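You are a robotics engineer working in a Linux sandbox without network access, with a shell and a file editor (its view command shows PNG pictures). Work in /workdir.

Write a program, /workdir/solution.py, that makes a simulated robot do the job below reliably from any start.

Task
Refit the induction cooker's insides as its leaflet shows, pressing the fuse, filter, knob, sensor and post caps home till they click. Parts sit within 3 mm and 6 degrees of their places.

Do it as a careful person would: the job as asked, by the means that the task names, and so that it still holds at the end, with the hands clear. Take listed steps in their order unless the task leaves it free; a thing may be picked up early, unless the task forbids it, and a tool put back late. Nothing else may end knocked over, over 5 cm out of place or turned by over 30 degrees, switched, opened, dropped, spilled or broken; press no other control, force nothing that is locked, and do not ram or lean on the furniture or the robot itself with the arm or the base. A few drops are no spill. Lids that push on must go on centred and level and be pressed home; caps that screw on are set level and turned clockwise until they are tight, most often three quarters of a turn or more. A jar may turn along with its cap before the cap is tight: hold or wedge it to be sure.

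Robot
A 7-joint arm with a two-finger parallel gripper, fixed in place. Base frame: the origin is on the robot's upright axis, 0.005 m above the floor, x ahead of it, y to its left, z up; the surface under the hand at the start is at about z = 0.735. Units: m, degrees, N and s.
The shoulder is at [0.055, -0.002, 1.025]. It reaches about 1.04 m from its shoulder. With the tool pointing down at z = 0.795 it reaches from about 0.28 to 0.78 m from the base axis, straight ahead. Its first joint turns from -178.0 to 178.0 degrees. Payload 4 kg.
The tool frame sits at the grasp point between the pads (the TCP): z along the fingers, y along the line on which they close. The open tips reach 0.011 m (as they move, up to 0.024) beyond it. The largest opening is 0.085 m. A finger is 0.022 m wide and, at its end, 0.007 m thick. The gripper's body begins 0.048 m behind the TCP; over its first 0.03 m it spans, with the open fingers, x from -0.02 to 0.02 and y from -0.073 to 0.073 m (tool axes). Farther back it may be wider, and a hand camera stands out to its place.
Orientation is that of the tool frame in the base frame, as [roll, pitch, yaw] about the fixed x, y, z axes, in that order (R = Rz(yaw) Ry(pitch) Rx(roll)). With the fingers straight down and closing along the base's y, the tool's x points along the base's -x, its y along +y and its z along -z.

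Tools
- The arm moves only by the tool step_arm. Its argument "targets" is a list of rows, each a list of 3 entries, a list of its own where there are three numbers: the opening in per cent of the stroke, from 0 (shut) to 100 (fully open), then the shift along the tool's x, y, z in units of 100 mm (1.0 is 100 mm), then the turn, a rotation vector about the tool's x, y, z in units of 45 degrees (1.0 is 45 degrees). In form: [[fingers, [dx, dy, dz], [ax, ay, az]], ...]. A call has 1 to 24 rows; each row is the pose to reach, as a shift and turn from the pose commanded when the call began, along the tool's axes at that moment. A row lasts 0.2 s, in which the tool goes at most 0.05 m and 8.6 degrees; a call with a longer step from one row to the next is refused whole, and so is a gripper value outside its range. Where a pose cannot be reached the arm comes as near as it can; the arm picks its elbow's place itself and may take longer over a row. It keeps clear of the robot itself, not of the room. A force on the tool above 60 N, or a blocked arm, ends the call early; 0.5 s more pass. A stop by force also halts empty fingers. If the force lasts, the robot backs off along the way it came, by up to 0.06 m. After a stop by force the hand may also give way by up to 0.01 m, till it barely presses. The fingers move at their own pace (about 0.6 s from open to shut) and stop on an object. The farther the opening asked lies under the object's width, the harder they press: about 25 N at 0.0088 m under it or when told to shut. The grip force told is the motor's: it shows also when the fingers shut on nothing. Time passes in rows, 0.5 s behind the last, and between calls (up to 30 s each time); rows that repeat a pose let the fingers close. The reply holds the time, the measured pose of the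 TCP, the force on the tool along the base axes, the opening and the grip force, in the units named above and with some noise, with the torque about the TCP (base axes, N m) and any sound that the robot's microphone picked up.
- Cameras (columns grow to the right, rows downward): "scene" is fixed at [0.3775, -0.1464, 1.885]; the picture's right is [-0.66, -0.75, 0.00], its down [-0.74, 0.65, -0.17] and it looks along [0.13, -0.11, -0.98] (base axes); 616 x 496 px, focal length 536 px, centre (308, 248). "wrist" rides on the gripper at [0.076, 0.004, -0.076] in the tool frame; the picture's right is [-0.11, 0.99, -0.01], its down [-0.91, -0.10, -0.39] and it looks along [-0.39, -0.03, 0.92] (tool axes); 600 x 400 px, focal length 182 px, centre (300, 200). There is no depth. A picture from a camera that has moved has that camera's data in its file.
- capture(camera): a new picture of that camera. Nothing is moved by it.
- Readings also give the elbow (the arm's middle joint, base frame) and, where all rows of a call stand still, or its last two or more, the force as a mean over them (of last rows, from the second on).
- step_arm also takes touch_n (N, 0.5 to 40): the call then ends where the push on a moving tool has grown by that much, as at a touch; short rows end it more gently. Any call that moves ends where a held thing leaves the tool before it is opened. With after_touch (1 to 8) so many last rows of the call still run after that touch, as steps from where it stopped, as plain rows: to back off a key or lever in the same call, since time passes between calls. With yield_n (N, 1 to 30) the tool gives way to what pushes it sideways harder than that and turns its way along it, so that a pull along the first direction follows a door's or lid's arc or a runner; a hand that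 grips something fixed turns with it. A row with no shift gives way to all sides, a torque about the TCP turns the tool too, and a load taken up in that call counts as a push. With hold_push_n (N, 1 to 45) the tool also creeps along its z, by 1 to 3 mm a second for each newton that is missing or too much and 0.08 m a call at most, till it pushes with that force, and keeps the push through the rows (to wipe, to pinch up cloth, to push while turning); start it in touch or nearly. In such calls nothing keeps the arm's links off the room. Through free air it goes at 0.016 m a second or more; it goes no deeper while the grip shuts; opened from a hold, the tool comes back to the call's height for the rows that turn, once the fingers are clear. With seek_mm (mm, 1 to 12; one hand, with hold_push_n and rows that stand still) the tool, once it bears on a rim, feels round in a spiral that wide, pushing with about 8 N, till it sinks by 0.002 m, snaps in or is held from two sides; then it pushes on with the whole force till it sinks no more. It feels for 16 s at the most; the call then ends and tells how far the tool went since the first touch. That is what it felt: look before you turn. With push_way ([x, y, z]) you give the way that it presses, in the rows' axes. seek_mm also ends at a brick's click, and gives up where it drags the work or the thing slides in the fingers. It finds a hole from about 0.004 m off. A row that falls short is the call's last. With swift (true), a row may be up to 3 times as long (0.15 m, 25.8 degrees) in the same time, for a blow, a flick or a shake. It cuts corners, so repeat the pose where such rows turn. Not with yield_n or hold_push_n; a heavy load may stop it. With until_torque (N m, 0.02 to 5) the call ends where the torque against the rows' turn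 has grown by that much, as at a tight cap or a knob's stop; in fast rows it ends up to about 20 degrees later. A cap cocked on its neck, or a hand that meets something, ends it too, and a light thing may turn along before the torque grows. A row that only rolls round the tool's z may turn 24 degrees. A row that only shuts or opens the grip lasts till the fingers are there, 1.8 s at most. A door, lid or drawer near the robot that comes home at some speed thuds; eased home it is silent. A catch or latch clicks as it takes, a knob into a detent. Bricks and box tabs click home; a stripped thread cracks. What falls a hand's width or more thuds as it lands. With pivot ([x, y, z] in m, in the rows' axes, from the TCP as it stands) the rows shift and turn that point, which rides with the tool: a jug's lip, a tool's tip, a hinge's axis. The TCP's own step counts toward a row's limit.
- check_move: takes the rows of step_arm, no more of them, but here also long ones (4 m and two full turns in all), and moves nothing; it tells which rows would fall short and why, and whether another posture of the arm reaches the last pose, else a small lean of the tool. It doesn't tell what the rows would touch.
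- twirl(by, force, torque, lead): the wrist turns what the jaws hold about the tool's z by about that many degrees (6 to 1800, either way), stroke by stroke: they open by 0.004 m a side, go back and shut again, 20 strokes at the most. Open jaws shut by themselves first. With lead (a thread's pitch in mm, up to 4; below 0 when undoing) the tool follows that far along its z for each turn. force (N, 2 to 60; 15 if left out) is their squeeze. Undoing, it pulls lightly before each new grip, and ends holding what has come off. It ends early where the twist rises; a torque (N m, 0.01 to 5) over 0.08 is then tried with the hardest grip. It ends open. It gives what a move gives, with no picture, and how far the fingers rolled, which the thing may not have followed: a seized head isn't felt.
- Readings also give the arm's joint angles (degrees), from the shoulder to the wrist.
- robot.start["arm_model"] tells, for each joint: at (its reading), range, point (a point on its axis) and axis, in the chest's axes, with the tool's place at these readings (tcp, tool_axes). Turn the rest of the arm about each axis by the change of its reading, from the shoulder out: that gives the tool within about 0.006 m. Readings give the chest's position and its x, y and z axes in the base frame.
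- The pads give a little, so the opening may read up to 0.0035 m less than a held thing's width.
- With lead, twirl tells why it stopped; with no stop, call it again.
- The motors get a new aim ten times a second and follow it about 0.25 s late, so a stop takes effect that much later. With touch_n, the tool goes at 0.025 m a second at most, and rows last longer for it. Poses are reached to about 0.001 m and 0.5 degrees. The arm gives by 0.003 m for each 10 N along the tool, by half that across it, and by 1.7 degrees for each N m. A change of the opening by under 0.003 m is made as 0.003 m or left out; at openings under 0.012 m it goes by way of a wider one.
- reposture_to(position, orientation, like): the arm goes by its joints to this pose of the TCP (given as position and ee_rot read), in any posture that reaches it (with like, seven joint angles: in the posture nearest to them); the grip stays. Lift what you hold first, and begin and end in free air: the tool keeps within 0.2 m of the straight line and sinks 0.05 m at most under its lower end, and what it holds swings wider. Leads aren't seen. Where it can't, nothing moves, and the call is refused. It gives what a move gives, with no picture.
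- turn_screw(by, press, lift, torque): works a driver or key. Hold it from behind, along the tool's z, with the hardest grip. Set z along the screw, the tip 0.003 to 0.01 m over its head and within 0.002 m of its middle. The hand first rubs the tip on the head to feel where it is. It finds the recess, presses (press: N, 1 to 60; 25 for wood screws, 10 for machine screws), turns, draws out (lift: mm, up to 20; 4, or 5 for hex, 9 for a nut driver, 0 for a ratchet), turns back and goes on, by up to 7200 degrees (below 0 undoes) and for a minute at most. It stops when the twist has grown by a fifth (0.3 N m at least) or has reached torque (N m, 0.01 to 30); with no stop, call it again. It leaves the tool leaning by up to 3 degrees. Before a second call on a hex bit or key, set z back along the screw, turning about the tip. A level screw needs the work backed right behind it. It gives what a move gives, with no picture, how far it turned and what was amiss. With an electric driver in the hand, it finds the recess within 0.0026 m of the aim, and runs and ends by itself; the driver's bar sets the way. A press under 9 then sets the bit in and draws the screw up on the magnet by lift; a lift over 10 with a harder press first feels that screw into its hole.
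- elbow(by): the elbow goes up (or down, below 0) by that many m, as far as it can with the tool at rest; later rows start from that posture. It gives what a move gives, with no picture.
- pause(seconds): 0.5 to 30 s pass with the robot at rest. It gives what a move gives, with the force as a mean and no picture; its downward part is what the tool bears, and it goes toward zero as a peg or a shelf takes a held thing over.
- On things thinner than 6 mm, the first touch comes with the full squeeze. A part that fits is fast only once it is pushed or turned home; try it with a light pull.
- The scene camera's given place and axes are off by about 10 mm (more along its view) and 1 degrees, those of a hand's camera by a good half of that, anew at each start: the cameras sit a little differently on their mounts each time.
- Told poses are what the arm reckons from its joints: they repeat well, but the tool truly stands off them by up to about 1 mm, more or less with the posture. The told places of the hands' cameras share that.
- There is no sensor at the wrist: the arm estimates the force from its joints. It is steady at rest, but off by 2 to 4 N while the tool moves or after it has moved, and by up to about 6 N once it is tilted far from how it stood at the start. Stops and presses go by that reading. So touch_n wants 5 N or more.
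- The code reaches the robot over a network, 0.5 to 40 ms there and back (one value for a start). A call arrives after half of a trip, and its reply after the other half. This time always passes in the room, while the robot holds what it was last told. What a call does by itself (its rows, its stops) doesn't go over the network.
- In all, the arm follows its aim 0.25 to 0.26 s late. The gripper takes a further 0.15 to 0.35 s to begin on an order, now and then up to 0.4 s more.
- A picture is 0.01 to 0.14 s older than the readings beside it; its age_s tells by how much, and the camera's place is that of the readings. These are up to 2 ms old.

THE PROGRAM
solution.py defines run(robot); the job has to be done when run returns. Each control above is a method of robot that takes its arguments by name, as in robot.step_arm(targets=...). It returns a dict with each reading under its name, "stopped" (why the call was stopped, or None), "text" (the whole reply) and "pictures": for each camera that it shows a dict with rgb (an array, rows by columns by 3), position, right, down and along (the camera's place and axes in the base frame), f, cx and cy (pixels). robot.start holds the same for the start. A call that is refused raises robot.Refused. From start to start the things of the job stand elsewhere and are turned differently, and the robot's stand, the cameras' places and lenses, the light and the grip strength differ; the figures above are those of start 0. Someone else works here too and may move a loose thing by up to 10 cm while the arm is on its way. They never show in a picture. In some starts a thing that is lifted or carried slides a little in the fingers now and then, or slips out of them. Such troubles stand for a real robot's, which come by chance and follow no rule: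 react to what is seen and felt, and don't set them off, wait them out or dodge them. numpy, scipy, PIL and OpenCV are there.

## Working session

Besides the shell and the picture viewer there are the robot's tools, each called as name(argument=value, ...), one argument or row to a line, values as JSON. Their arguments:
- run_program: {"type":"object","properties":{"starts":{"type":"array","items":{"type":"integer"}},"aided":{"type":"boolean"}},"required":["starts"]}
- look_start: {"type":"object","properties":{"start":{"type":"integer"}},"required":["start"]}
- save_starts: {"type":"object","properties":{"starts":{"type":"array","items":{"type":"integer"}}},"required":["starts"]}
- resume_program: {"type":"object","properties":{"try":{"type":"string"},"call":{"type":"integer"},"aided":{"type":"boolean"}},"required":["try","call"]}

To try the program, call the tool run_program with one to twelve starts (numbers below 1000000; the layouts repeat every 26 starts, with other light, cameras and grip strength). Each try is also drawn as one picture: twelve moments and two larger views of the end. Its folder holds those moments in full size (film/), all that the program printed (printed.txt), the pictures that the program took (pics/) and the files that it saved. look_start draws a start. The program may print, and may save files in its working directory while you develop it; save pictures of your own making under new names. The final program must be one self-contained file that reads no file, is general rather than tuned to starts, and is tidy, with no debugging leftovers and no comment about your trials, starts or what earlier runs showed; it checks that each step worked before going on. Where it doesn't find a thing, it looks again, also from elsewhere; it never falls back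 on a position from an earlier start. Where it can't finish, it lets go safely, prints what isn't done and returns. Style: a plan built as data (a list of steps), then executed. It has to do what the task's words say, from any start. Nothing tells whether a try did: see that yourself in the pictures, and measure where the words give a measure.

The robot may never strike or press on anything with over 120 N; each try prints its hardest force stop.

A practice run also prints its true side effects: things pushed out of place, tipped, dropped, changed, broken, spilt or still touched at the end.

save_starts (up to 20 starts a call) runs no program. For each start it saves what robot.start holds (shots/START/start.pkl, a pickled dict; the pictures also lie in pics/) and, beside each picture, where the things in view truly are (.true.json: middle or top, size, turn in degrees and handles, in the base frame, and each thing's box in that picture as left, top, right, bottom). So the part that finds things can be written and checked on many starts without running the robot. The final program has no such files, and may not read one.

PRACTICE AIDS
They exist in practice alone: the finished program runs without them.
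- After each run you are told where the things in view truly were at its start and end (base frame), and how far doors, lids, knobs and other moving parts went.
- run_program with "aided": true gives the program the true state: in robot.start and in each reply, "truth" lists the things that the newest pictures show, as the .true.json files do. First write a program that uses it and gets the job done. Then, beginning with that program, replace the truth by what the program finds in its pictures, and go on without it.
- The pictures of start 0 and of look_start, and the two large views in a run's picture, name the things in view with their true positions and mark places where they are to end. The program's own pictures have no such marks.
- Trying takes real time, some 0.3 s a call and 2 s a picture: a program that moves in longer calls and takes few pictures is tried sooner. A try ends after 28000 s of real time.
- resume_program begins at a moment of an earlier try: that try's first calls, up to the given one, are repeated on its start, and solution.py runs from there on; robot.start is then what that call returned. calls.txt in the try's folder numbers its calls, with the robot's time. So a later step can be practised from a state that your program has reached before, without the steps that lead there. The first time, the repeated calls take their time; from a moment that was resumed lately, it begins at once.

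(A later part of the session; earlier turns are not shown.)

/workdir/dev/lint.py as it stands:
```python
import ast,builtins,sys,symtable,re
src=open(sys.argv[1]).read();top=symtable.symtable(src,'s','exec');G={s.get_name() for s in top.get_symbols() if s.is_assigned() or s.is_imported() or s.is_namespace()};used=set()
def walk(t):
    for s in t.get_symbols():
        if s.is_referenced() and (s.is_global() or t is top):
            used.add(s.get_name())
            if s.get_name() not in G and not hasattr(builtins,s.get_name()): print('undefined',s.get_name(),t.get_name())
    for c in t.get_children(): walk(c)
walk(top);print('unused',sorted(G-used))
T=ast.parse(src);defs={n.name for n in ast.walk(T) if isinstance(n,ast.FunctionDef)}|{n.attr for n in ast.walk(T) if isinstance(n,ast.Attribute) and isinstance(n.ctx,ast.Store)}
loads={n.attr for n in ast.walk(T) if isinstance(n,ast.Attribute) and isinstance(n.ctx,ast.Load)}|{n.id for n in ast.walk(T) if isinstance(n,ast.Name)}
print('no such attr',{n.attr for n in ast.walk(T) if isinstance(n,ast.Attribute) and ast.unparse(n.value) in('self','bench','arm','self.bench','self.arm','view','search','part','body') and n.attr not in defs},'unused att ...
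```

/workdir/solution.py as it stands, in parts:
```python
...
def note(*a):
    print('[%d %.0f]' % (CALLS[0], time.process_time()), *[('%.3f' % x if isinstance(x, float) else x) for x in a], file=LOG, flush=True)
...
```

```bash
cd /workdir && sed -n 300,720p src/f_job.py
```

```text
    def is_free(self, tool):
        bodies, leaflets = (hand(tool, round(self.arm.asked)), *self.moving(tool)), self.bench.leaflets
        return stretch(tool) < REACH + 4 and not any(a.is_near(b, 15) for a in bodies for b in leaflets)

    def pulled_in(self, tool):
        place = polar(tool)
        while not self.is_free(from_polar(*place)) and place[1] > 350:
            place[1] -= 5
        return from_polar(*place)

    def move(self, goal, pace, **options):
        if not self.arm.line(goal, pace, **options):
            raise Trouble(f"the arm fell short ({self.arm.stopped})")

    def rise(self):
        goal = self.aloft(self.arm.pose)
        if goal[2, 3] > self.arm.pose[2, 3] + 4:
            self.move(goal, 15)

    def travel(self, goal):
        """Go up, then round the robot to above the goal, clear of the leaflet."""
        self.rise()
        first, last = self.arm.polar, polar(self.pulled_in(self.aloft(goal)))
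        for radius in (None, 600, 500, 400):
            stops = [first, *(np.r_[p[0], min(p[1], radius), p[2:]] for p in (first, last) if radius), last]
            poses = [T for a, b in zip(stops, stops[1:]) for T in sweep(a, b, 25 if self.held else 42)]
            if all(map(self.is_free, poses[2:])):
                break
        if not self.arm.follow([self.aloft(T) for T in poses]):
            raise Trouble(f"the arm was stopped on its way ({self.arm.stopped})")

    # ---- looking

    def look(self):
        self.arm.pause()
        picture = self.robot.capture(camera="wrist")["pictures"]["wrist"]
        return View(picture, self.wrist, hand(self.arm.pose, self.arm.opening))

    def overview(self):
        self.travel(PARKED)
        return View(self.robot.capture(camera="scene")["pictures"]["scene"], self.scene)

    def lookouts(self):
        """Pictures of the table: from the fixed camera, then from the hand at one place after another."""
        yield self.overview()
        for place in TOUR:
            self.travel(place)
            yield self.look()

    def calibrate(self, view):
        """Find the chassis in a picture and view it from all round; True if the views agree."""
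        bench = self.bench
        learn_table(view, bench.table)
        search = Search(view)
        finds = search.find_any_size(CHASSIS, SIZES, partial(sector, bench.table))
        if not finds or finds[0].score < 0.7:
            return False
        bench.cooker = [rough := finds[0].body]
        note('rough', np.array(finds[0][1:3]), rough.middle, rough.scale)
        if not bench.fixtures:
            bench.find_leaflet(search)
        views = []
        for roll, lean, height, back in CHASSIS_VIEWS:
            middle = at(*rough.foot + height * UP, heading(rough.middle - SHOULDER) + roll)
            self.travel(middle @ at(-back) @ turned(x=180) @ turned(y=lean))
            views.append(self.look())
        learn_table(views[0], bench.table)
        for view in views[::-1]:
            lens_from_fingers(views)
            for find in Search(view).find_any_size(CHASSIS, SIZES, partial(disc, rough.foot, 140))[:1]:
                chassis, support = lens_from_chassis(views, find.body)
                note('calibration', self.wrist.lens, chassis.pose[:3, 3], turn_of(chassis.pose), chassis.scale, support)
                if support > 0.36:
                    bench.cooker, bench.table, bench.scale = [chassis], chassis.pose[2, 3], chassis.scale
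                    learn_cast(views[0], bench.others())
                    return True
        return False

    def get_ready(self):
        """Measure the cameras, the table's height and the parts' size on the chassis; then find the parts."""
        bench = self.bench
        self.arm.reposture(HOME)
        self.arm.asked = STROKE
        if not any(map(self.calibrate, chain((self.overview() for _ in range(2)), self.lookouts()))):
            raise Trouble("the chassis was not found")
        view = self.overview()
        bench.mark_ground(bench.cooker[0])
        lens_from_known(view, bench.cooker[0])
        note('scene lens', self.scene.lens)
        bench.find_leaflet(Search(view, bench.cooker))
        learn_cast(view, bench.others())
        bench.survey(view, LARGEST_FIRST, False, 1.0)

    def look_at(self, spot, roll=0):
        self.arm.asked = STROKE
        self.travel(at(*spot + 70 * UP, heading(spot - SHOULDER) + roll) @ at(-45) @ turned(x=180) @ turned(y=12))
        return self.look()

    def locate(self, kind):
        """A loose part of this kind: a known one, or else one from new pictures."""
        bench, views = self.bench, []

        def known():
            return next((b for b in bench.loose[::-1] if b.kind is kind), None)

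        if not known():
            self.arm.asked = STROKE
            for view in self.lookouts():
                views.append(view)
                bench.survey(view, [kind], self.upset)
                if known():
                    break
        for view in views:
            if not known():
                bench.survey(view, [kind], True, 0.8)
        if not known():
            bench.decoys.clear()
            raise Trouble(f"the {kind.name} was not found")
        return known()

    def inspect(self, part):
        """Go over a loose part and find it from close by, also if it has been moved or has fallen over."""
        bench, kind, view = self.bench, part.kind, self.look_at(part.foot)
        bench.forget(part)
        search, finds = Search(view, bench.others()), []
        for radius, least in ((25, 1.1), (150, max(0.8, 1 - 0.05 * self.mishaps))):
            area = partial(disc, np.r_[part.middle[:2], bench.table], radius)
            finds += bench.candidates(search, kind, area, self.upset or not part.is_upright, radius // 10 + 3)
            for find in sorted(finds, key=lambda f: -f.score)[:1]:
                note('inspect', np.array(find[:3]), find.body.middle - part.middle, find.body.pose[2, :3])
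                if find.score > least and find.support > BORNE_OUT:
                    return bench.adopt(find.body)
        bench.decoys.append((kind, part.middle))
        raise Trouble(f"the {kind.name} is not where it was seen")

    def track_part(self, part, views):
        bench = self.bench
        part.pose = fit([part], views, bench.play(part), bench.others(part)).move @ part.pose
        support = fit([part], views[-1:], [0.01] * 6, bench.others(part), stages=((1,),)).support
        note('track', part.middle, support)
        if support < BORNE_OUT:
            raise Trouble(f"the {part.kind.name} does not lie as it was seen")

    def track_cooker(self, view):
        """Correct the cooker's pose from a close view; False if it is not where it was."""
        bench = self.bench
        move, support = fit(bench.cooker, [view], (3, 3, 0.5, 0.02, 0.02, 1), self.in_hand() + bench.loose)
        note('cooker', apply(move, bench.cooker[0].middle) - bench.cooker[0].middle, turn_of(move)[2], support)
        if support > 0.33:
            bench.move_cooker(move)
        return support > 0.33

    def seek_cooker(self, view):
        bench = self.bench
        whole, area = bench.whole_cooker(), partial(disc, bench.cooker[0].pose[:3, 3], 160)
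        for view in chain([view], self.lookouts()):
            for find in Search(view, self.in_hand() + bench.loose + bench.fixtures).find(whole, area, 3)[:1]:
                note('seek cooker', np.array(find[1:3]), find.body.pose[:3, 3] - bench.cooker[0].pose[:3, 3])
                if find.support > 0.36:
                    bench.move_cooker(find.body.pose @ inv(bench.cooker[0].pose))
                    return
        raise Trouble("the cooker was not found again")

    def track_held(self, view):
        """Follow the part as it slides in the fingers; if it hangs askew, it has to be taken anew."""
        tool, others, (part,) = self.arm.pose, self.bench.others(), self.in_hand()
        level = at(yaw=heading(tool[:, 1]) - 90)
        if part.kind is COIL:  # its round hub may roll between the pads
            for along, windows in ((0.01, (8, 6, 4, 3)), (0.2, (2, 1.5, 1))):
                part.pose = fit([part], [view], (along, *[0.01] * 4, 5), others, level, [windows]).move @ part.pose
        move, support = None, -1
        for sunk in (at(z=-depth) for depth in (0, 3, 6, 9)):
            trial = fit([part.posed(sunk @ part.pose)], [view], (0.01, 0.01, 2.5, 0.01, 3, 0.01), others, level)
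            if trial.support > 1.35 * support:
                move, support = trial.move @ sunk, trial.support
        slide, tilt = apply(move, part.middle) - part.middle, norm(turn_of(move))
        note('held', slide[2], tilt, support, self.grip_support, self.arm.opening, true_offset(part, level[:3, :3]))
        leeway = 1 + 0.2 * self.mishaps
        if leeway * support < 0.45 * self.grip_support or tilt > leeway * (2.5 + 130 / part.radius):
            raise Trouble(f"the {part.kind.name} has slid in the fingers")
        if norm(slide) < 2.5:  # one view cannot tell a slight shift downward from one along the pads
            across = unit(np.cross(part.middle - view.eye, tool[:3, 1]))
            likely = np.square(SLIDE_SPREAD) * across
            slide = likely * (slide @ across) / (likely @ across + SIGHT_ERROR ** 2)
        self.held.pose = inv(tool) @ shifted(part.pose, slide)

    # ---- handling

    def pick(self, part, hold):
        arm, bench = self.arm, self.bench
        arm.asked = min(STROKE, hold.width + 30)
        self.travel(part.pose @ hold.tool)
        views = [self.look()]
        self.track_part(part, views)
        arm.asked = hold.width + MARGIN
        self.move(raised(part.pose @ hold.tool, 26), 15)
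        views.append(self.look())
        self.track_part(part, views)
        self.move(part.pose @ hold.tool, 4, touch_n=10)
        self.track_part(part, [views[-1], self.look()])
        self.upset = True
        arm.set_opening(0)
        note('width', arm.opening, hold.width)
        if not -4 < arm.opening - hold.width < 2.5:
            arm.set_opening(hold.width + MARGIN)
            raise Trouble(f"the fingers did not close on the {part.kind.name}")
        bench.loose.remove(part)
        self.hold, self.held = hold, part.posed(squared_up(inv(arm.pose) @ part.pose, hold, part.kind))
        self.grip_support = fit(self.in_hand(), [self.look()], [0.3] * 6, bench.others()).support
        self.lift_off()

    def lift_off(self):
        """Lift the part; where the stretched arm is too weak for that, first draw it nearer."""
        arm, bench, ground = self.arm, self.bench, self.arm.pose[2, 3]
        arm.line(raised(arm.pose, 8), 4)
        for _ in range(12):
            if arm.pose[2, 3] > ground + 5.5:
                return
            load = strain(arm.pose, self.held.kind.weight * bench.scale ** 3)
            if load < STRENGTH - 5:
                break
            bench.strength = min(bench.strength, load - 1)
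            nearer = from_polar(*arm.polar - (0, 12, 0, 0, 0, 0))
            if any(a.is_near(b, 3) for a in self.moving(nearer) for b in bench.others()):
                break
            arm.line(nearer, 4)
        self.release()
        raise Trouble("the part could not be lifted")

    def release(self):
        """Let go of the part where it is, and draw the fingers off it."""
        (part,) = self.in_hand()
        self.arm.set_opening(self.hold.width + MARGIN)
        self.held = None
        self.bench.loose.append(part)
        self.move(raised(self.arm.pose, 28), 6)

    def put_aside(self, layings):
        """Put the part down on the table, as nearly upright as the hold allows."""
        arm = self.arm
        choices = (self.bench.best_pose(self.hold, self.held, poses) for poses in layings)
        goal = next((T @ inv(self.held.pose) for cost, T in choices if cost < np.inf), None)
        if goal is None:
            raise Trouble(f"there is no room to put the {self.held.kind.name} down")
        note('aside', polar(goal), (goal @ self.held.pose)[2, :3])
        self.travel(goal)
        self.move(raised(goal, 20), 12)
        self.arm.lower(goal)
        self.held.pose = inv(arm.pose) @ goal @ self.held.pose
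        self.release()

    def fetch(self, step):
        """Take up the step's part with a hold that suits its seat, if need be after setting it down anew."""
        bench = self.bench
        for _ in range(5):
            part = self.inspect(self.locate(step.kind))
            hold, _ = bench.choose(part, [bench.seats(step)] if part.is_upright or part.kind is FUSE else [])
            if hold:
                return self.pick(part, hold)
            hold, poses = bench.choose(part, bench.layings(step, part, self.overview()))
            if not hold:
                bench.forget(part)
                bench.decoys.append((part.kind, part.middle))
                break
            self.pick(part, hold)
            self.put_aside([poses])
        raise Trouble(f"the hand cannot get at the {step.kind.name}")

    def insert(self, step):
        """Line the part up over its seat by sight and lower it by touch."""
        bench, entry = self.bench, step.entry * self.bench.scale

        def tool(height):
            return bench.seat(step) @ at(z=height) @ turn @ inv(self.held.pose)

        for _ in range(3):
            cost, seat = bench.best_pose(self.hold, self.held, bench.seats(step))
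            if cost == np.inf:
                raise Trouble("the hold does not suit the seat")
            turn = inv(bench.seat(step)) @ seat
            self.travel(tool(entry + 12))
            self.track_held(view := self.look())
            if self.track_cooker(view):
                break
            self.seek_cooker(view)
        self.move(tool(entry + 7), 5, touch_n=10)
        for nudge in NUDGES:
            self.track_held(view := self.look())
            if not self.track_cooker(view):
                raise Trouble("the cooker has moved")
            aside = at(yaw=heading(self.arm.pose[:, 0]))[:3, :2] @ nudge
            self.move(shifted(tool(entry + 3), aside), 3)
            height = self.arm.lower(shifted(tool(0), aside))
            if 2.5 < height < entry - 1:
                self.arm.push(14, rub=1.5)
                height = self.arm.pose[2, 3] - tool(0)[2, 3]
                note('rubbed', (self.arm.pose - tool(0))[:3, 3], self.arm.force)
                self.arm.ease()
            if self.arm.opening < 0.5 * self.hold.width:
                raise Trouble(f"the {step.kind.name} slipped out")
            if height < 2.5 + 1.5 * step.clicks:
                return
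            self.move(tool(entry + 7), 4)
        raise Trouble(f"the {step.kind.name} does not go into its seat")

    def press_home(self, part):
        """Press on the part with the shut fingertips, harder and harder, till it clicks."""
        arm, bench = self.arm, self.bench
        goal = bench.pressing(part, arm.pose)
        arm.set_opening(0)
        if norm(turn_of(inv(arm.pose) @ goal)) > 3:
            self.travel(goal)
        for rub in (0, 1.5, 2.5):
            self.move(raised(goal, 9), 6)
            self.arm.lower(goal)
            if rub:
                arm.push(10, rub)
            for force in PRESSES:
                if not arm.clicked:
                    arm.push(force)
                    note('pressed', force, (arm.pose - goal)[:3, 3], arm.force)
            if not arm.clicked:
                arm.line(raised(arm.pose, -rub), 0.5, rest=3)
            arm.line(raised(arm.pose, 30), 5)
            if arm.clicked:
                return
        raise Trouble(f"the {part.kind.name} did not click")

    def find_seated(self, step, from_here):
        """The step's part, if a view shows it on its seat; one that has yet to click may sit a little higher."""
        bench, lift = self.bench, 2 if step.clicks and not self.arm.clicked else 0.2
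        views = (self.look_at(bench.seat(step)[:3, 3], roll) for roll in (0, 70))
        for view in chain([self.look()] if from_here else [], views):
            self.track_cooker(view)
            part = Body(step.kind, bench.seat(step), bench.scale)
            elsewhere = [b for b in bench.loose if b.kind is not step.kind or not b.is_near(part, 1)]
            search, turning = Search(view, bench.cooker + elsewhere), (1, 1, 1, 1, 1, part.play[5] / 10)
            close, free = (search.judge(part, np.multiply(spread, turning))
                           for spread in ((0.2, 0.2, lift, 0.01, 0.01, 0.2), 3))
            off = norm(free.body.corners - part.corners, axis=1).max()
            note('seated', close.body.middle - part.middle, off, close.likeness, free.support, close.support)
            if (close.likeness > 0.5 and (close.support > BORNE_OUT or step.kind is CAP)
                    and (off < 3 + lift or close.support > 0.75 * free.support)):
                part.pose[:2] = close.body.pose[:2]
                bench.loose = elsewhere + [part]
                return part
        return None

    def check_seated(self, step):
        if part := self.find_seated(step, True):
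            return part
        raise Trouble(f"the {step.kind.name} does not sit in its place")

    def empty_hand(self):
        """After a mishap: put down what the hand still holds, or note where it fell, and go up."""
        bench = self.bench
        self.arm.pause()
        for part in self.in_hand():
            if self.arm.opening < 0.5 * self.hold.width:
                self.held = None
                bench.loose.append(part.posed(raised(part.pose, bench.table - part.foot[2])))
            else:
                self.put_aside(bench.layings(self.step, self.held, self.overview()))
        self.rise()

    def attempt(self, step):
        """Bring the step's part onto its seat, unless it is there already, and press it home if it clicks."""
        arm, bench = self.arm, self.bench
        self.empty_hand()
        part = self.upset and self.find_seated(step, False)
        if not part:
            if self.mishaps > 1:
                if not self.track_cooker(view := self.overview()):
                    self.seek_cooker(view)
                bench.review(view)
            self.fetch(step)
            arm.clicked = False
            self.insert(step)
            self.release()
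            part = self.check_seated(step)
        if step.clicks and not arm.clicked:
            self.press_home(part)
            arm.set_opening(self.hold.width + MARGIN)
            part = self.check_seated(step)
        bench.loose.remove(part)
        bench.cooker.append(part)

    def carry_out(self, step):
        self.step, self.upset, self.arm.clicked = step, False, False
        for self.mishaps in range(ATTEMPTS):
            try:
                return self.attempt(step)
            except (Trouble, self.robot.Refused) as trouble:
                note('TROUBLE', trouble)
                print(f"Mishap: {trouble}.")
        raise Trouble(f"the {step.kind.name} could not be fitted")

    def withdraw(self):
        with suppress(Trouble, self.robot.Refused):
            self.empty_hand()
        with suppress(Trouble, self.robot.Refused):
            self.travel(PARKED)


def run(robot):
    fitter, steps = Fitter(robot), list(PLAN)
    try:
        fitter.get_ready()
        while steps:
            note('=====', steps[0].kind.name)
            fitter.carry_out(steps[0])
            steps.pop(0)
        print("All parts are fitted.")
    except (Trouble, robot.Refused) as trouble:
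        print(f"Stopped, as {trouble}. Not done: {', '.join(step.kind.name for step in steps)}.")
    fitter.withdraw()
```

```bash
cd /workdir && cat dev/hooks.py dev/drop.py dev/common.py dev/build.sh dev/ed.py dev/mk.py; ls dev runs | head -120
```

```text
# ---- development hooks
import pickle, time, traceback
np.set_printoptions(precision=2, suppress=True, linewidth=200)
LOG = open('log.txt', 'w'); SHOTS = []; CALLS = [0]
KINDS = {k.name: k for k in list(globals().values()) if isinstance(k, Kind)}
NAMES = {id(k.shape): k.name for k in KINDS.values()}
def note(*a):
    print('[%d %.0f]' % (CALLS[0], time.process_time()), *[('%.3f' % x if isinstance(x, float) else x) for x in a], file=LOG, flush=True)
class Spy:
    def __init__(s, r): s.r = r; s.start = r.start; s.Refused = r.Refused; s.bench = None
    def __getattr__(s, n):
        f = getattr(s.r, n)
        def g(**k):
            CALLS[0] += 1
            r = f(**k)
            if n == 'capture':
                F = FIT[0]; b = F.bench; cam = getattr(F, k['camera']); dump = lambda l: [(x.kind.name, x.pose.copy(), x.scale) for x in l]
                p = dict(r['pictures'][k['camera']]); del p['rgb']
                SHOTS.append(dict(call=CALLS[0], camera=k['camera'], picture=p, truth=r.get('truth'), lens=cam.lens.copy(), tones=cam.tones.copy(), tool=F.arm.pose.copy(), opening=F.arm.opening,
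                                  cooker=dump(b.cooker), loose=dump(b.loose), fixtures=dump(b.fixtures), held=dump([F.held] if F.held else []), table=b.table))
            else:
                extra = {x: r[x] for x in r if x not in s.start and x not in ('text', 'stopped', 'pictures', 'truth', 'mean force', 'stops so far') and 'stopped in' not in x and 'joints allow' not in x}
                if extra or r.get('stopped'): note('   >>', n, {x: k[x] for x in k if x not in ('targets', 'push_way')}, str(r.get('stopped')).split('the force on the tool changed')[0][:200], extra)
            return r
        return g

TRUE = {'cooker chassis': CHASSIS, 'power board': POWER_BOARD, 'heat sink': HEAT_SINK, 'cooling fan': FAN, 'display board': DISPLAY, 'induction coil': COIL, 'blue sleeve': SLEEVE, 'ceramic fuse': FUSE, 'mains filter': FILTER, 'red dial knob': KNOB, 'heat sensor': SENSOR, 'green post cap': CAP}
def true_offset(part, R):
    c = [o for o in SHOTS[-1]['truth'] or [] if TRUE.get(o['name']) is part.kind]
    o = min(c, key=lambda o: norm(np.array(o['centre']) * 1000 - part.middle), default=None)
    return o and ((np.array(o['centre']) * 1000 - part.middle) @ R, o.get('tilt')) or ''
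FIT = []
_init, _run = Fitter.__init__, run
def _new(self, robot): FIT.append(self); _init(self, robot)
Fitter.__init__ = _new
def run(robot):
    try: _run(Spy(robot))
    except Exception:
        note(traceback.format_exc()); print(traceback.format_exc()[-300:])
    pickle.dump(SHOTS, open('shots.pkl', 'wb'))


# ---- development: let parts fall on the way to their seats
import random
_travel, _insert, _carry = Fitter.travel, Fitter.insert, Fitter.carry_out
ARMED = [False, False]
def _c(self, step):
    random.seed(int(self.bench.table * 1000) + len(self.bench.cooker)); ARMED[0] = random.random() < DROP.get(step.kind.name, 0); return _carry(self, step)
def _i(self, step): ARMED[1] = ARMED[0]; ARMED[0] = False; return _insert(self, step)
def _t(self, goal):
    if not ARMED[1]: return _travel(self, goal)
    ARMED[1] = False; self.rise(); arm = self.arm
    poses = [self.aloft(T) for T in sweep(arm.polar, polar(self.pulled_in(self.aloft(goal))), 25)]
    poses = poses[:max(2, int(len(poses) * random.uniform(0.15, 1.0)))]
    if len(poses) > 20: arm.follow(poses[:-20]); poses = poses[-20:]
    steps = [inv(arm.pose) @ T for T in poses]
    rows = [[100 * (self.hold.width + 5) / STROKE * (k >= len(steps) - 4), (s[:3, 3] / 100).tolist(), (turn_of(s) / 45).tolist()] for k, s in enumerate(steps)]
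    arm.read(self.robot.step_arm(targets=rows)); arm.pause(); arm.set_opening(0)
    raise Trouble('DROPPED ' + self.held.kind.name)
Fitter.travel, Fitter.insert, Fitter.carry_out = _t, _i, _c
import pickle,sys,os,glob,json,time
for f in sorted(glob.glob('/workdir/src/*.py')): exec(compile(open(f).read(),f,'exec'))
np.set_printoptions(precision=2,suppress=True,linewidth=200)
def draw(view,body,outl,N=450,half=None,c=None,sup=None,gamma=.7):
    P=view.camera();c=body.middle if c is None else c;half=half or norm(body.shape.high-body.shape.low)*.56+6
    z=c-view.eye;D=norm(z);z/=D;x=unit(np.cross(z,view.told[:3,1]));y=np.cross(z,x);f=N/2*D/half
    H=P[:,:3]@np.array([x,y,z]).T@inv(np.array([[f,0,N/2],[0,f,N/2],[0,0,1]]))
    im=cv2.warpPerspective((255*(view.rgb[:,:,::-1]/255)**gamma).astype(np.uint8),H,(N,N),flags=cv2.INTER_CUBIC|cv2.WARP_INVERSE_MAP)
    for k,u in enumerate(project(inv(H)@P@body.frame,outl.points)):
        if 0<=u.min() and u.max()<N-1: im[int(u[1]+.5),int(u[0]+.5)]=(0,255,255) if sup is None or sup[k]>.4 else (255,0,255)
    return im
def sheet(ims,c,out='/workdir/v/a.png'):
    ims=list(ims)
    while len(ims)%c: ims.append(ims[0]*0)
    cv2.imwrite(out,np.vstack([np.hstack(ims[i:i+c]) for i in range(0,len(ims),c)]))
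def tool_of(r):
    T=pose(np.array(r['position'])*1000);T[:3,:3]=Rotation.from_euler('xyz',r['ee_rot'],degrees=True).as_matrix();return T
KINDS={k.name:k for k in list(globals().values()) if isinstance(k,Kind)}
def load_shots(d):
    S=pickle.load(open(d+'/shots.pkl','rb'));F=sorted(glob.glob(d+'/pics/*.png'),key=lambda f:int(os.path.basename(f).split('_')[0]))[2:]
    for s,f in zip(S,F): s['file']=f
    return S
def shot_view(s):
    p=dict(s['picture'],rgb=cv2.imread(s['file'])[:,:,::-1]);v=View(p,cam(s['lens'],s.get('tones')))
    if s['camera']=='wrist': v.hand=hand(s['tool'],s['opening'])
    return v
def shot_bodies(s,*keys): return [Body(KINDS[n],(s['tool'] if k=='held' else np.eye(4))@T,sc) for k in keys for n,T,sc in s[k]]
TRUE = {'cooker chassis': CHASSIS, 'power board': POWER_BOARD, 'heat sink': HEAT_SINK, 'cooling fan': FAN, 'display board': DISPLAY, 'induction coil': COIL, 'blue sleeve': SLEEVE, 'ceramic fuse': FUSE, 'mains filter': FILTER, 'red dial knob': KNOB, 'heat sensor': SENSOR, 'green post cap': CAP}
NAMES={id(k.shape):k.name for k in KINDS.values()}
def true_bodies(T):
    c=[o for o in T if 'chassis' in o['name']][0];S=(c['size'][0]+c['size'][1])/.52;Z=c['foot_top_z'][0]*1000
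    B=[Body(TRUE[o['name']],at(o['centre'][0]*1000,o['centre'][1]*1000,Z+13.2*S*('fuse' in o['name']),o['yaw'])@at(y=12*S*('coil' in o['name'])),S) for o in T if o['name'] in TRUE]
    return B+[Body(CRADLE,x.pose@at(z=-13.2*S),S) for x in B if x.shape is FUSE.shape],S,Z
def start_shot(k):
    from scipy.optimize import least_squares
    st=pickle.load(open(f'/workdir/shots/{k}/start.pkl','rb'));T=json.load(open(f'/workdir/shots/{k}/pics/000_scene.true.json'))['things']
    v=View(st['pictures']['scene'],Camera());t=[o for o in T if max(o['size'])<.1 and 'box' in o]
    lens=least_squares(lambda x:np.r_[(project(v.camera(x),np.array([o['centre'] for o in t])*1000)-[(np.add(o['box'][:2],o['box'][2:])-1)/2 for o in t]).ravel(),x/[10,10,15,1,1,1]*.5],np.zeros(6),loss='soft_l1').x
    return st,T,lens
def cam(lens,tones=None):
    c=Camera();c.lens[:]=lens
    if tones is not None: c.tones[:]=tones
    return c
def note(*a): pass
def parked(k):
    d=sorted(glob.glob(f'/workdir/runs/01[0-3]_start{k}'))[-1];S=load_shots(d);s=S[0]
    return dict(s['picture'],rgb=cv2.imread(s['file'])[:,:,::-1]),s['truth']
cd /workdir; cat src/*.py dev/hooks.py > solution.py; python3 dev/lint.py solution.py
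class Ed:
    def __init__(s,p): s.p='/workdir/'+p; s.s=open(s.p).read()
    def __enter__(s): return s
    def __exit__(s,t,*a):
        if t is None: open(s.p,'w').write(s.s)
    def rep(s,a,b):
        assert a in s.s,a
        s.s=s.s.replace(a,b)
    def sub(s,a,b,new):
        i=s.s.index(a);j=s.s.index(b,i);s.s=s.s[:i]+new+s.s[j:]
exec(open('/workdir/dev/common.py').read())
# mk.py run call body.py : a solution that restores the fitter's state of that shot and runs test(F, b, arm)
s=[s for s in load_shots(sys.argv[1]) if s['call']<=int(sys.argv[2])];sc=[x for x in s if x['camera']=='scene'][-1];w=[x for x in s if x['camera']=='wrist'][-1];a=load_shots(sys.argv[1]);sc=[x for x in a if x['camera']=='scene'][-1]
first=next(x for x in a if x['loose'])
blob=pickle.dumps((s[-1],sc,w,first))
open('solution.py','w').write(''.join(open(f).read() for f in sorted(glob.glob('src/*.py'))+['dev/hooks.py',sys.argv[3]])+'''
def _run(robot):
    s, sc, w, first = pickle.loads(%r); F = Fitter(robot); b = F.bench
    for c, x in ((F.scene, sc), (F.wrist, w)): c.lens[:], c.tones[:] = x['lens'], x['tones']
    b.cooker, b.loose, b.fixtures, held = ([Body(KINDS[n], T, k) for n, T, k in s[key]] for key in ('cooker', 'loose', 'fixtures', 'held'))
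    b.table, b.scale = s['table'], b.cooker[0].scale
    for n, T, k in first['loose'] + first['cooker'] + first['fixtures']: b.mark_ground(Body(KINDS[n], T, k))
    if held: F.held = held[0]; F.hold = Hold(inv(F.held.pose), F.arm.opening, 0); F.arm.asked = 0
    F.step = PLAN[min(len(b.cooker) - 1, 14)]
    test(F, b, F.arm)
'''%blob)
dev:
aided.py
ba.py
build.sh
cal1.py
cal2.py
clips.py
common.py
crop.py
drop.py
ed.py
f_job_old.txt
hand1.py
hand2.py
hooks.py
lay.py
leaf.py
leaf2.py
leaf3.py
lint.py
mk.py
mont.py
ortho.py
ov.py
ovf.py
pmodels.py
refine.py
res.py
sheet.py
show.py
t0.py
t1.py
t10.py
t2.py
t3.py
t3s.py
t4.py
t5.py
t6.py
t7.py
t8.py
t9.py
tab.py
tones.py
x1.py
xlib.py

runs:
003_start18
004_start0
005_start18
006_start20
006_start21
006_start7
007_start7
008_start7
009_start7
010_start0
010_start1
010_start12
010_start13
010_start2
010_start3
010_start4
010_start6
011_start1
011_start2
012_start2
013_start11
013_start12
013_start2
013_start23
014_start2
015_start2
016_start10
016_start13
016_start2
016_start24
016_start5
016_start8
017_start0
017_start1
017_start13
017_start3
017_start4
017_start6
017_start7
017_start8
018_start1
018_start13
018_start14
018_start15
018_start16
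018_start4
018_start6
018_start9
019_start17
019_start18
019_start19
019_start20
019_start21
019_start22
```

```bash
cd /workdir && sh dev/build.sh && tail -3 solution.py && cat > dev/final.sh <<'E'
cd /workdir; cat src/*.py | grep -v '^ *note(' > solution.py; python3 dev/lint.py solution.py; awk 'length>120{print FILENAME": "FNR": long"}' solution.py
E
```

```text
unused ['NAMES']
no such attr set() unused attr {'__getattr__'}
    except Exception:
        note(traceback.format_exc()); print(traceback.format_exc()[-300:])
    pickle.dump(SHOTS, open('shots.pkl', 'wb'))
```

run_program(
  starts=[25,32,43,44,45,46,47,48],
  aided=true,
)

```text
start 25: the program ran to its end; ended at 860 s after 613 calls; force stops 0; side effects: none; picture: runs/020_start25/film.png
truly, at the start (base frame, m): cooker chassis middle [0.501, -0.116, 0.77], turned 94.0 degrees; power board middle [0.715, 0.233, 0.755], turned 69.0 degrees; heat sink middle [0.673, 0.077, 0.753], turned -145.0 degrees; cooling fan middle [0.471, 0.057, 0.75], turned -109.0 degrees; display board middle [0.389, 0.137, 0.751], turned -94.0 degrees; induction coil middle [0.601, -0.448, 0.75], turned 75.0 degrees; blue sleeve middle [0.403, -0.619, 0.755], turned -113.0 degrees; blue sleeve middle [0.712, -0.017, 0.755], turned 31.0 degrees; blue sleeve middle [0.489, -0.336, 0.755], turned -30.0 degrees; ceramic fuse middle [0.392, -0.506, 0.754], turned 99.0 degrees; mains filter middle [0.457, 0.237, 0.753], turned -103.0 degrees; red dial knob middle [0.482, -0.492, 0.749], turned -36.0 degrees; heat sensor middle [0.529, -0.62, 0.75], turned 132.0 degrees; green post cap middle [0.609, 0.18, 0.749], turned -56.0 degrees; green post cap middle [0.4, -0.393, 0.749], turned -14.0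 degrees; green post cap middle [0.443, -0.342, 0.749], turned 27.0 degrees
truly, at the end (base frame, m): cooker chassis middle [0.502, -0.116, 0.77], turned 94.0 degrees; power board middle [0.42, -0.122, 0.768], turned 94.0 degrees; heat sink middle [0.408, -0.169, 0.769], turned 93.0 degrees; cooling fan middle [0.537, -0.165, 0.758], turned -86.0 degrees; display board middle [0.61, -0.109, 0.764], turned 94.0 degrees; induction coil middle [0.505, -0.116, 0.793], turned 94.0 degrees; blue sleeve middle [0.476, -0.201, 0.772], turned 154.0 degrees; blue sleeve middle [0.466, -0.036, 0.772], turned -9.0 degrees; ceramic fuse middle [0.431, -0.067, 0.766], turned -86.0 degrees; mains filter middle [0.531, -0.063, 0.761], turned 94.0 degrees; red dial knob middle [0.607, -0.067, 0.77], turned -78.0 degrees; heat sensor middle [0.493, -0.117, 0.802], turned -149.0 degrees; green post cap middle [0.577, -0.111, 0.797], turned -83.0 degrees; green post cap middle [0.476, -0.2, 0.797], turned -51.0 degrees; green post cap middle [0.466, -0.037, 0.797], turned -6.0 degrees
Mishap: the display board does not lie as it was seen.
All parts are fitted.

start 32: the program ran to its end; ended at 816 s after 590 calls; force stops 0; side effects: none; picture: runs/020_start32/film.png
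truly, at the start (base frame, m): cooker chassis middle [0.419, -0.402, 0.762], turned -143.0 degrees; power board middle [0.797, -0.276, 0.746], turned -155.0 degrees; heat sink middle [0.571, -0.241, 0.744], turned 24.0 degrees; cooling fan middle [0.507, -0.184, 0.741], turned -110.0 degrees; display board middle [0.467, -0.074, 0.741], turned -135.0 degrees; induction coil middle [0.31, -0.652, 0.741], turned -149.0 degrees; blue sleeve middle [0.15, -0.454, 0.746], turned -128.0 degrees; blue sleeve middle [0.149, -0.729, 0.746], turned -68.0 degrees; blue sleeve middle [0.078, -0.508, 0.746], turned -105.0 degrees; ceramic fuse middle [0.708, -0.199, 0.745], turned 149.0 degrees; mains filter middle [0.646, -0.124, 0.744], turned -146.0 degrees; red dial knob middle [0.305, -0.247, 0.739], turned 14.0 degrees; heat sensor middle [0.624, -0.327, 0.741], turned 50.0 degrees; green post cap middle [0.139, -0.509, 0.739], turned -118.0 degrees; green post cap middle [0.359, -0.17, 0.739], turned -13.0 degrees; green post cap middle [0.07, -0.475, 0.739], turned 146.0 degrees
truly, at the end (base frame, m): cooker chassis middle [0.419, -0.402, 0.762], turned -143.0 degrees; power board middle [0.474, -0.476, 0.76], turned -143.0 degrees; heat sink middle [0.525, -0.458, 0.762], turned 36.0 degrees; cooling fan middle [0.443, -0.34, 0.749], turned -143.0 degrees; display board middle [0.347, -0.305, 0.756], turned -143.0 degrees; induction coil middle [0.418, -0.4, 0.788], turned -143.0 degrees; blue sleeve middle [0.367, -0.484, 0.765], turned -102.0 degrees; blue sleeve middle [0.369, -0.335, 0.765], turned -50.0 degrees; ceramic fuse middle [0.416, -0.499, 0.758], turned 37.0 degrees; mains filter middle [0.352, -0.408, 0.752], turned 37.0 degrees; red dial knob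 middle [0.31, -0.333, 0.763], turned -54.0 degrees; heat sensor middle [0.426, -0.41, 0.799], turned 33.0 degrees; green post cap middle [0.369, -0.335, 0.792], turned -93.0 degrees; green post cap middle [0.513, -0.375, 0.792], turned 50.0 degrees; green post cap middle [0.367, -0.484, 0.792], turned 126.0 degrees
All parts are fitted.

start 43: the program ran to its end; ended at 810 s after 593 calls; force stops 0; side effects: none; picture: runs/020_start43/film.png
truly, at the start (base frame, m): cooker chassis middle [0.358, -0.509, 0.764], turned -127.0 degrees; power board middle [0.702, -0.341, 0.748], turned 39.0 degrees; heat sink middle [0.634, -0.254, 0.747], turned 49.0 degrees; cooling fan middle [0.576, -0.194, 0.743], turned -117.0 degrees; display board middle [0.474, -0.193, 0.744], turned -136.0 degrees; induction coil middle [0.242, -0.816, 0.743], turned -76.0 degrees; blue sleeve middle [0.09, -0.526, 0.748], turned 145.0 degrees; blue sleeve middle [-0.007, -0.652, 0.748], turned -134.0 degrees; blue sleeve middle [0.211, -0.399, 0.748], turned 35.0 degrees; ceramic fuse middle [0.607, -0.103, 0.747], turned 113.0 degrees; mains filter middle [0.71, -0.219, 0.746], turned 17.0 degrees; red dial knob middle [0.53, -0.297, 0.742], turned -163.0 degrees; heat sensor middle [0.048, -0.616, 0.743], turned -110.0 degrees; green post cap middle [0.194, -0.651, 0.742], turned 50.0 degrees; green post cap middle [0.039, -0.658, 0.742], turned 46.0 degrees; green post cap middle [0.144, -0.545, 0.742], turned -31.0 degrees
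truly, at the end (base frame, m): cooker chassis middle [0.359, -0.509, 0.764], turned -127.0 degrees; power board middle [0.429, -0.561, 0.762], turned -127.0 degrees; heat sink middle [0.472, -0.531, 0.763], turned -127.0 degrees; cooling fan middle [0.363, -0.445, 0.751], turned -126.0 degrees; display board middle [0.266, -0.44, 0.758], turned -127.0 degrees; induction coil middle [0.356, -0.507, 0.789], turned -126.0 degrees; blue sleeve middle [0.437, -0.459, 0.766], turned 168.0 degrees; blue sleeve middle [0.333, -0.599, 0.766], turned -111.0 degrees; blue sleeve middle [0.294, -0.462, 0.766], turned 36.0 degrees; ceramic fuse middle [0.382, -0.598, 0.76], turned 53.0 degrees; mains filter middle [0.298, -0.532, 0.754], turned -127.0 degrees; red dial knob middle [0.24, -0.476, 0.765], turned 110.0 degrees; heat sensor middle [0.367, -0.515, 0.799], turned -80.0 degrees; green post cap middle [0.437, -0.459, 0.793], turned -2.0 degrees; green post cap middle [0.333, -0.599, 0.793], turned 37.0 degrees; green post cap middle [0.294, -0.461, 0.793], turned -9.0 degrees
Mishap: the heat sink does not lie as it was seen.
All parts are fitted.

start 44: the program ran to its end; ended at 890 s after 614 calls; force stops 0; side effects: none; picture: runs/020_start44/film.png
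truly, at the start (base frame, m): cooker chassis middle [0.555, -0.166, 0.766], turned -103.0 degrees; power board middle [0.711, 0.164, 0.749], turned -82.0 degrees; heat sink middle [0.591, 0.036, 0.747], turned -94.0 degrees; cooling fan middle [0.582, 0.254, 0.744], turned 80.0 degrees; display board middle [0.406, 0.116, 0.744], turned -96.0 degrees; induction coil middle [0.57, -0.43, 0.744], turned -95.0 degrees; blue sleeve middle [0.382, -0.441, 0.749], turned 170.0 degrees; blue sleeve middle [0.437, -0.398, 0.749], turned 1.0 degrees; blue sleeve middle [0.383, -0.072, 0.749], turned 56.0 degrees; ceramic fuse middle [0.492, 0.036, 0.748], turned 71.0 degrees; mains filter middle [0.496, 0.174, 0.747], turned -38.0 degrees; red dial knob middle [0.58, 0.18, 0.742], turned -34.0 degrees; heat sensor middle [0.364, -0.216, 0.744], turned -55.0 degrees; green post cap middle [0.405, -0.598, 0.742], turned -155.0 degrees; green post cap middle [0.394, -0.376, 0.742], turned -37.0 degrees; green post cap middle [0.355, -0.483, 0.742], turned -72.0 degrees
truly, at the end (base frame, m): cooker chassis middle [0.556, -0.166, 0.766], turned -103.0 degrees; power board middle [0.646, -0.186, 0.764], turned -103.0 degrees; heat sink middle [0.675, -0.139, 0.765], turned -103.0 degrees; cooling fan middle [0.533, -0.101, 0.752], turned 77.0 degrees; display board middle [0.436, -0.138, 0.759], turned -103.0 degrees; induction coil middle [0.553, -0.165, 0.792], turned -103.0 degrees; blue sleeve middle [0.473, -0.147, 0.768], turned -170.0 degrees; blue sleeve middle [0.569, -0.264, 0.768], turned 17.0 degrees; blue sleeve middle [0.611, -0.084, 0.768], turned -66.0 degrees; ceramic fuse middle [0.616, -0.242, 0.761], turned -103.0 degrees; mains filter middle [0.507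, -0.214, 0.755], turned -103.0 degrees; red dial knob middle [0.425, -0.184, 0.767], turned -159.0 degrees; heat sensor middle [0.566, -0.168, 0.803], turned -44.0 degrees; green post cap middle [0.569, -0.264, 0.796], turned -168.0 degrees; green post cap middle [0.611, -0.084, 0.796], turned 50.0 degrees; green post cap middle [0.473, -0.147, 0.796], turned -31.0 degrees
Mishap: the fan does not lie as it was seen.
All parts are fitted.

start 45: the program ran to its end; ended at 1861 s after 542 calls; force stops 0; side effects: none; picture: runs/020_start45/film.png
truly, at the start (base frame, m): cooker chassis middle [0.433, -0.395, 0.762], turned -149.0 degrees; power board middle [0.748, -0.262, 0.746], turned -158.0 degrees; heat sink middle [0.666, -0.177, 0.745], turned -171.0 degrees; cooling fan middle [0.685, -0.03, 0.742], turned 60.0 degrees; display board middle [0.497, -0.12, 0.742], turned -127.0 degrees; induction coil middle [0.321, -0.757, 0.742], turned 130.0 degrees; blue sleeve middle [0.499, -0.587, 0.746], turned -31.0 degrees; blue sleeve middle [0.207, -0.402, 0.746], turned -14.0 degrees; blue sleeve middle [0.013, -0.604, 0.746], turned -155.0 degrees; ceramic fuse middle [0.584, -0.202, 0.745], turned 70.0 degrees; mains filter middle [0.52, -0.205, 0.745], turned 36.0 degrees; red dial knob middle [0.22, -0.456, 0.74], turned -91.0 degrees; heat sensor middle [0.291, -0.48, 0.742], turned -90.0 degrees; green post cap middle [0.591, -0.124, 0.74], turned -74.0 degrees; green post cap middle [0.237, -0.487, 0.74], turned -155.0 degrees; green post cap middle [0.125, -0.492, 0.74], turned 35.0 degrees
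truly, at the end (base frame, m): cooker chassis middle [0.433, -0.395, 0.762], turned -149.0 degrees; power board middle [0.477, -0.467, 0.76], turned -148.0 degrees; heat sink middle [0.666, -0.177, 0.745], turned -171.0 degrees; cooling fan middle [0.685, -0.03, 0.742], turned 60.0 degrees; display board middle [0.497, -0.12, 0.742], turned -127.0 degrees; induction coil middle [0.321, -0.757, 0.742], turned 130.0 degrees; blue sleeve middle [0.499, -0.587, 0.746], turned -31.0 degrees; blue sleeve middle [0.207, -0.402, 0.746], turned -14.0 degrees; blue sleeve middle [0.013, -0.604, 0.746], turned -155.0 degrees; ceramic fuse middle [0.584, -0.202, 0.745], turned 70.0 degrees; mains filter middle [0.52, -0.205, 0.745], turned 36.0 degrees; red dial knob middle [0.22, -0.456, 0.74], turned -91.0 degrees; heat sensor middle [0.291, -0.48, 0.742], turned -90.0 degrees; green post cap middle [0.591, -0.124, 0.74], turned -74.0 degrees; green post cap middle [0.237, -0.487, 0.74], turned -155.0 degrees; green post cap middle [0.125, -0.492, 0.74], turned 35.0 degrees
Mishap: the heat sink is not where it was seen.
Mishap: the heat sink is not where it was seen.
Mishap: the heat sink is not where it was seen.
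Mishap: the hand cannot get at the heat sink.
Mishap: the heat sink is not where it was seen.
Mishap: the heat sink is not where it was seen.
Mishap: the heat sink is not where it was seen.
Mishap: the heat sink is not where it was seen.
Mishap: the heat sink is not where it was seen.
Mishap: the heat sink is not where it was seen.
Mishap: the heat sink is not where it was seen.
Mishap: the heat sink is not where it was seen.
Stopped, as the heat sink could not be fitted. Not done: heat sink, fuse, filter, fan, display board, knob, sleeve, sleeve, sleeve, coil, heat sensor, post cap, post cap, post cap.

start 46: the program ran to its end; ended at 814 s after 586 calls; force stops 0; side effects: none; picture: runs/020_start46/film.png
truly, at the start (base frame, m): cooker chassis middle [0.369, -0.482, 0.777], turned -123.0 degrees; power board middle [0.6, -0.332, 0.76], turned -129.0 degrees; heat sink middle [0.467, -0.226, 0.759], turned -154.0 degrees; cooling fan middle [0.581, -0.128, 0.755], turned 174.0 degrees; display board middle [0.375, -0.22, 0.756], turned -134.0 degrees; induction coil middle [0.181, -0.751, 0.755], turned -37.0 degrees; blue sleeve middle [0.187, -0.571, 0.761], turned 163.0 degrees; blue sleeve middle [0.25, -0.656, 0.761], turned 158.0 degrees; blue sleeve middle [0.28, -0.285, 0.761], turned -162.0 degrees; ceramic fuse middle [0.059, -0.608, 0.759], turned -95.0 degrees; mains filter middle [0.131, -0.432, 0.759], turned 170.0 degrees; red dial knob middle [0.616, -0.487, 0.754], turned 64.0 degrees; heat sensor middle [0.566, -0.246, 0.755], turned 68.0 degrees; green post cap middle [0.014, -0.655, 0.754], turned -79.0 degrees; green post cap middle [0.081, -0.474, 0.754], turned 54.0 degrees; green post cap middle [-0.011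, -0.582, 0.754], turned 86.0 degrees
truly, at the end (base frame, m): cooker chassis middle [0.369, -0.482, 0.777], turned -123.0 degrees; power board middle [0.446, -0.532, 0.775], turned -123.0 degrees; heat sink middle [0.488, -0.497, 0.776], turned 57.0 degrees; cooling fan middle [0.37, -0.415, 0.764], turned 147.0 degrees; display board middle [0.267, -0.417, 0.77], turned -123.0 degrees; induction coil middle [0.366, -0.481, 0.803], turned -123.0 degrees; blue sleeve middle [0.298, -0.436, 0.779], turned -167.0 degrees; blue sleeve middle [0.348, -0.578, 0.779], turned -55.0 degrees; ceramic fuse middle [0.4, -0.573, 0.773], turned -123.0 degrees; mains filter middle [0.308, -0.51, 0.767], turned 57.0 degrees; red dial knob middle [0.242, -0.456, 0.778], turned 1.0 degrees; heat sensor middle [0.378, -0.489, 0.814], turned 39.0 degrees; green post cap middle [0.298, -0.437, 0.807], turned -34.0 degrees; green post cap middle [0.447, -0.424, 0.807], turned 156.0 degrees; green post cap middle [0.348, -0.577, 0.807], turned 85.0 degrees
Mishap: the sleeve does not lie as it was seen.
All parts are fitted.

start 47: the program ran to its end; ended at 792 s after 556 calls; force stops 0; side effects: none; picture: runs/020_start47/film.png
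truly, at the start (base frame, m): cooker chassis middle [0.424, -0.514, 0.767], turned -156.0 degrees; power board middle [0.768, -0.318, 0.751], turned -180.0 degrees; heat sink middle [0.609, -0.221, 0.749], turned -142.0 degrees; cooling fan middle [0.506, -0.288, 0.746], turned 95.0 degrees; display board middle [0.422, -0.19, 0.746], turned -125.0 degrees; induction coil middle [0.231, -0.797, 0.746], turned -137.0 degrees; blue sleeve middle [0.009, -0.786, 0.751], turned 56.0 degrees; blue sleeve middle [0.535, -0.158, 0.751], turned -82.0 degrees; blue sleeve middle [0.123, -0.612, 0.751], turned -115.0 degrees; ceramic fuse middle [0.585, -0.133, 0.75], turned 39.0 degrees; mains filter middle [0.167, -0.591, 0.749], turned -99.0 degrees; red dial knob middle [0.057, -0.591, 0.744], turned 6.0 degrees; heat sensor middle [0.286, -0.377, 0.746], turned 39.0 degrees; green post cap middle [0.067, -0.631, 0.744], turned 72.0 degrees; green post cap middle [0.605, -0.425, 0.744], turned 69.0 degrees; green post cap middle [0.165, -0.513, 0.744], turned -112.0 degrees
truly, at the end (base frame, m): cooker chassis middle [0.424, -0.514, 0.767], turned -156.0 degrees; power board middle [0.461, -0.597, 0.765], turned -156.0 degrees; heat sink middle [0.514, -0.59, 0.766], turned -156.0 degrees; cooling fan middle [0.46, -0.459, 0.754], turned 24.0 degrees; display board middle [0.373, -0.404, 0.761], turned -156.0 degrees; induction coil middle [0.422, -0.512, 0.793], turned -156.0 degrees; blue sleeve middle [0.389, -0.439, 0.769], turned 95.0 degrees; blue sleeve middle [0.355, -0.583, 0.769], turned -100.0 degrees; ceramic fuse middle [0.4, -0.607, 0.763], turned -156.0 degrees; mains filter middle [0.357, -0.505, 0.757], turned 24.0 degrees; red dial knob middle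 [0.331, -0.423, 0.768], turned 122.0 degrees; heat sensor middle [0.427, -0.524, 0.803], turned 48.0 degrees; green post cap middle [0.52, -0.28, 0.744], turned 129.0 degrees; green post cap middle [0.605, -0.425, 0.744], turned 69.0 degrees; green post cap middle [0.165, -0.513, 0.744], turned -112.0 degrees
Mishap: the sleeve does not lie as it was seen.
Mishap: the arm was stopped on its way (None).
Mishap: the arm was stopped on its way (None).
Mishap: the arm was stopped on its way (None).
Mishap: the arm was stopped on its way (None).
Mishap: the arm was stopped on its way (None).
Mishap: the arm was stopped on its way (None).
Mishap: the arm was stopped on its way (None).
Mishap: the arm was stopped on its way (None).
Mishap: the arm was stopped on its way (None).
Mishap: the arm was stopped on its way (None).
Mishap: the arm was stopped on its way (None).
Mishap: the arm was stopped on its way (None).
Stopped, as the post cap could not be fitted. Not done: post cap, post cap, post cap.

start 48: the program ran to its end; ended at 869 s after 612 calls; force stops 0; side effects: none; picture: runs/020_start48/film.png
truly, at the start (base frame, m): cooker chassis middle [0.337, -0.48, 0.781], turned -130.0 degrees; power board middle [0.625, -0.38, 0.764], turned 44.0 degrees; heat sink middle [0.488, -0.317, 0.763], turned -130.0 degrees; cooling fan middle [0.554, -0.23, 0.759], turned -39.0 degrees; display board middle [0.422, -0.176, 0.76], turned -148.0 degrees; induction coil middle [0.174, -0.812, 0.759], turned 73.0 degrees; blue sleeve middle [0.099, -0.598, 0.764], turned -38.0 degrees; blue sleeve middle [-0.004, -0.654, 0.764], turned 29.0 degrees; blue sleeve middle [0.187, -0.6, 0.764], turned 171.0 degrees; ceramic fuse middle [0.574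, -0.124, 0.763], turned -131.0 degrees; mains filter middle [-0.066, -0.658, 0.762], turned -156.0 degrees; red dial knob middle [0.46, -0.211, 0.758], turned -152.0 degrees; heat sensor middle [0.115, -0.556, 0.759], turned 67.0 degrees; green post cap middle [0.268, -0.697, 0.758], turned 45.0 degrees; green post cap middle [-0.006, -0.758, 0.758], turned 102.0 degrees; green post cap middle [0.542, -0.598, 0.758], turned 36.0 degrees
truly, at the end (base frame, m): cooker chassis middle [0.337, -0.48, 0.781], turned -130.0 degrees; power board middle [0.406, -0.539, 0.778], turned -130.0 degrees; heat sink middle [0.451, -0.51, 0.78], turned 50.0 degrees; cooling fan middle [0.346, -0.414, 0.767], turned -40.0 degrees; display board middle [0.245, -0.403, 0.774], turned -130.0 degrees; induction coil middle [0.335, -0.479, 0.806], turned -130.0 degrees; blue sleeve middle [0.274, -0.427, 0.783], turned 67.0 degrees; blue sleeve middle [0.304, -0.572, 0.783], turned 176.0 degrees; ceramic fuse middle [0.354, -0.574, 0.776], turned 50.0 degrees; mains filter middle [0.273, -0.5, 0.771], turned -130.0 degrees; red dial knob middle [0.215, -0.438, 0.781], turned 108.0 degrees; heat sensor middle [0.345, -0.487, 0.817], turned 93.0 degrees; green post cap middle [0.421, -0.433, 0.81], turned -6.0 degrees; green post cap middle [0.273, -0.426, 0.81], turned 129.0 degrees; green post cap middle [0.304, -0.571, 0.81], turned 10.0 degrees
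Mishap: the filter does not lie as it was seen.
All parts are fitted.
```

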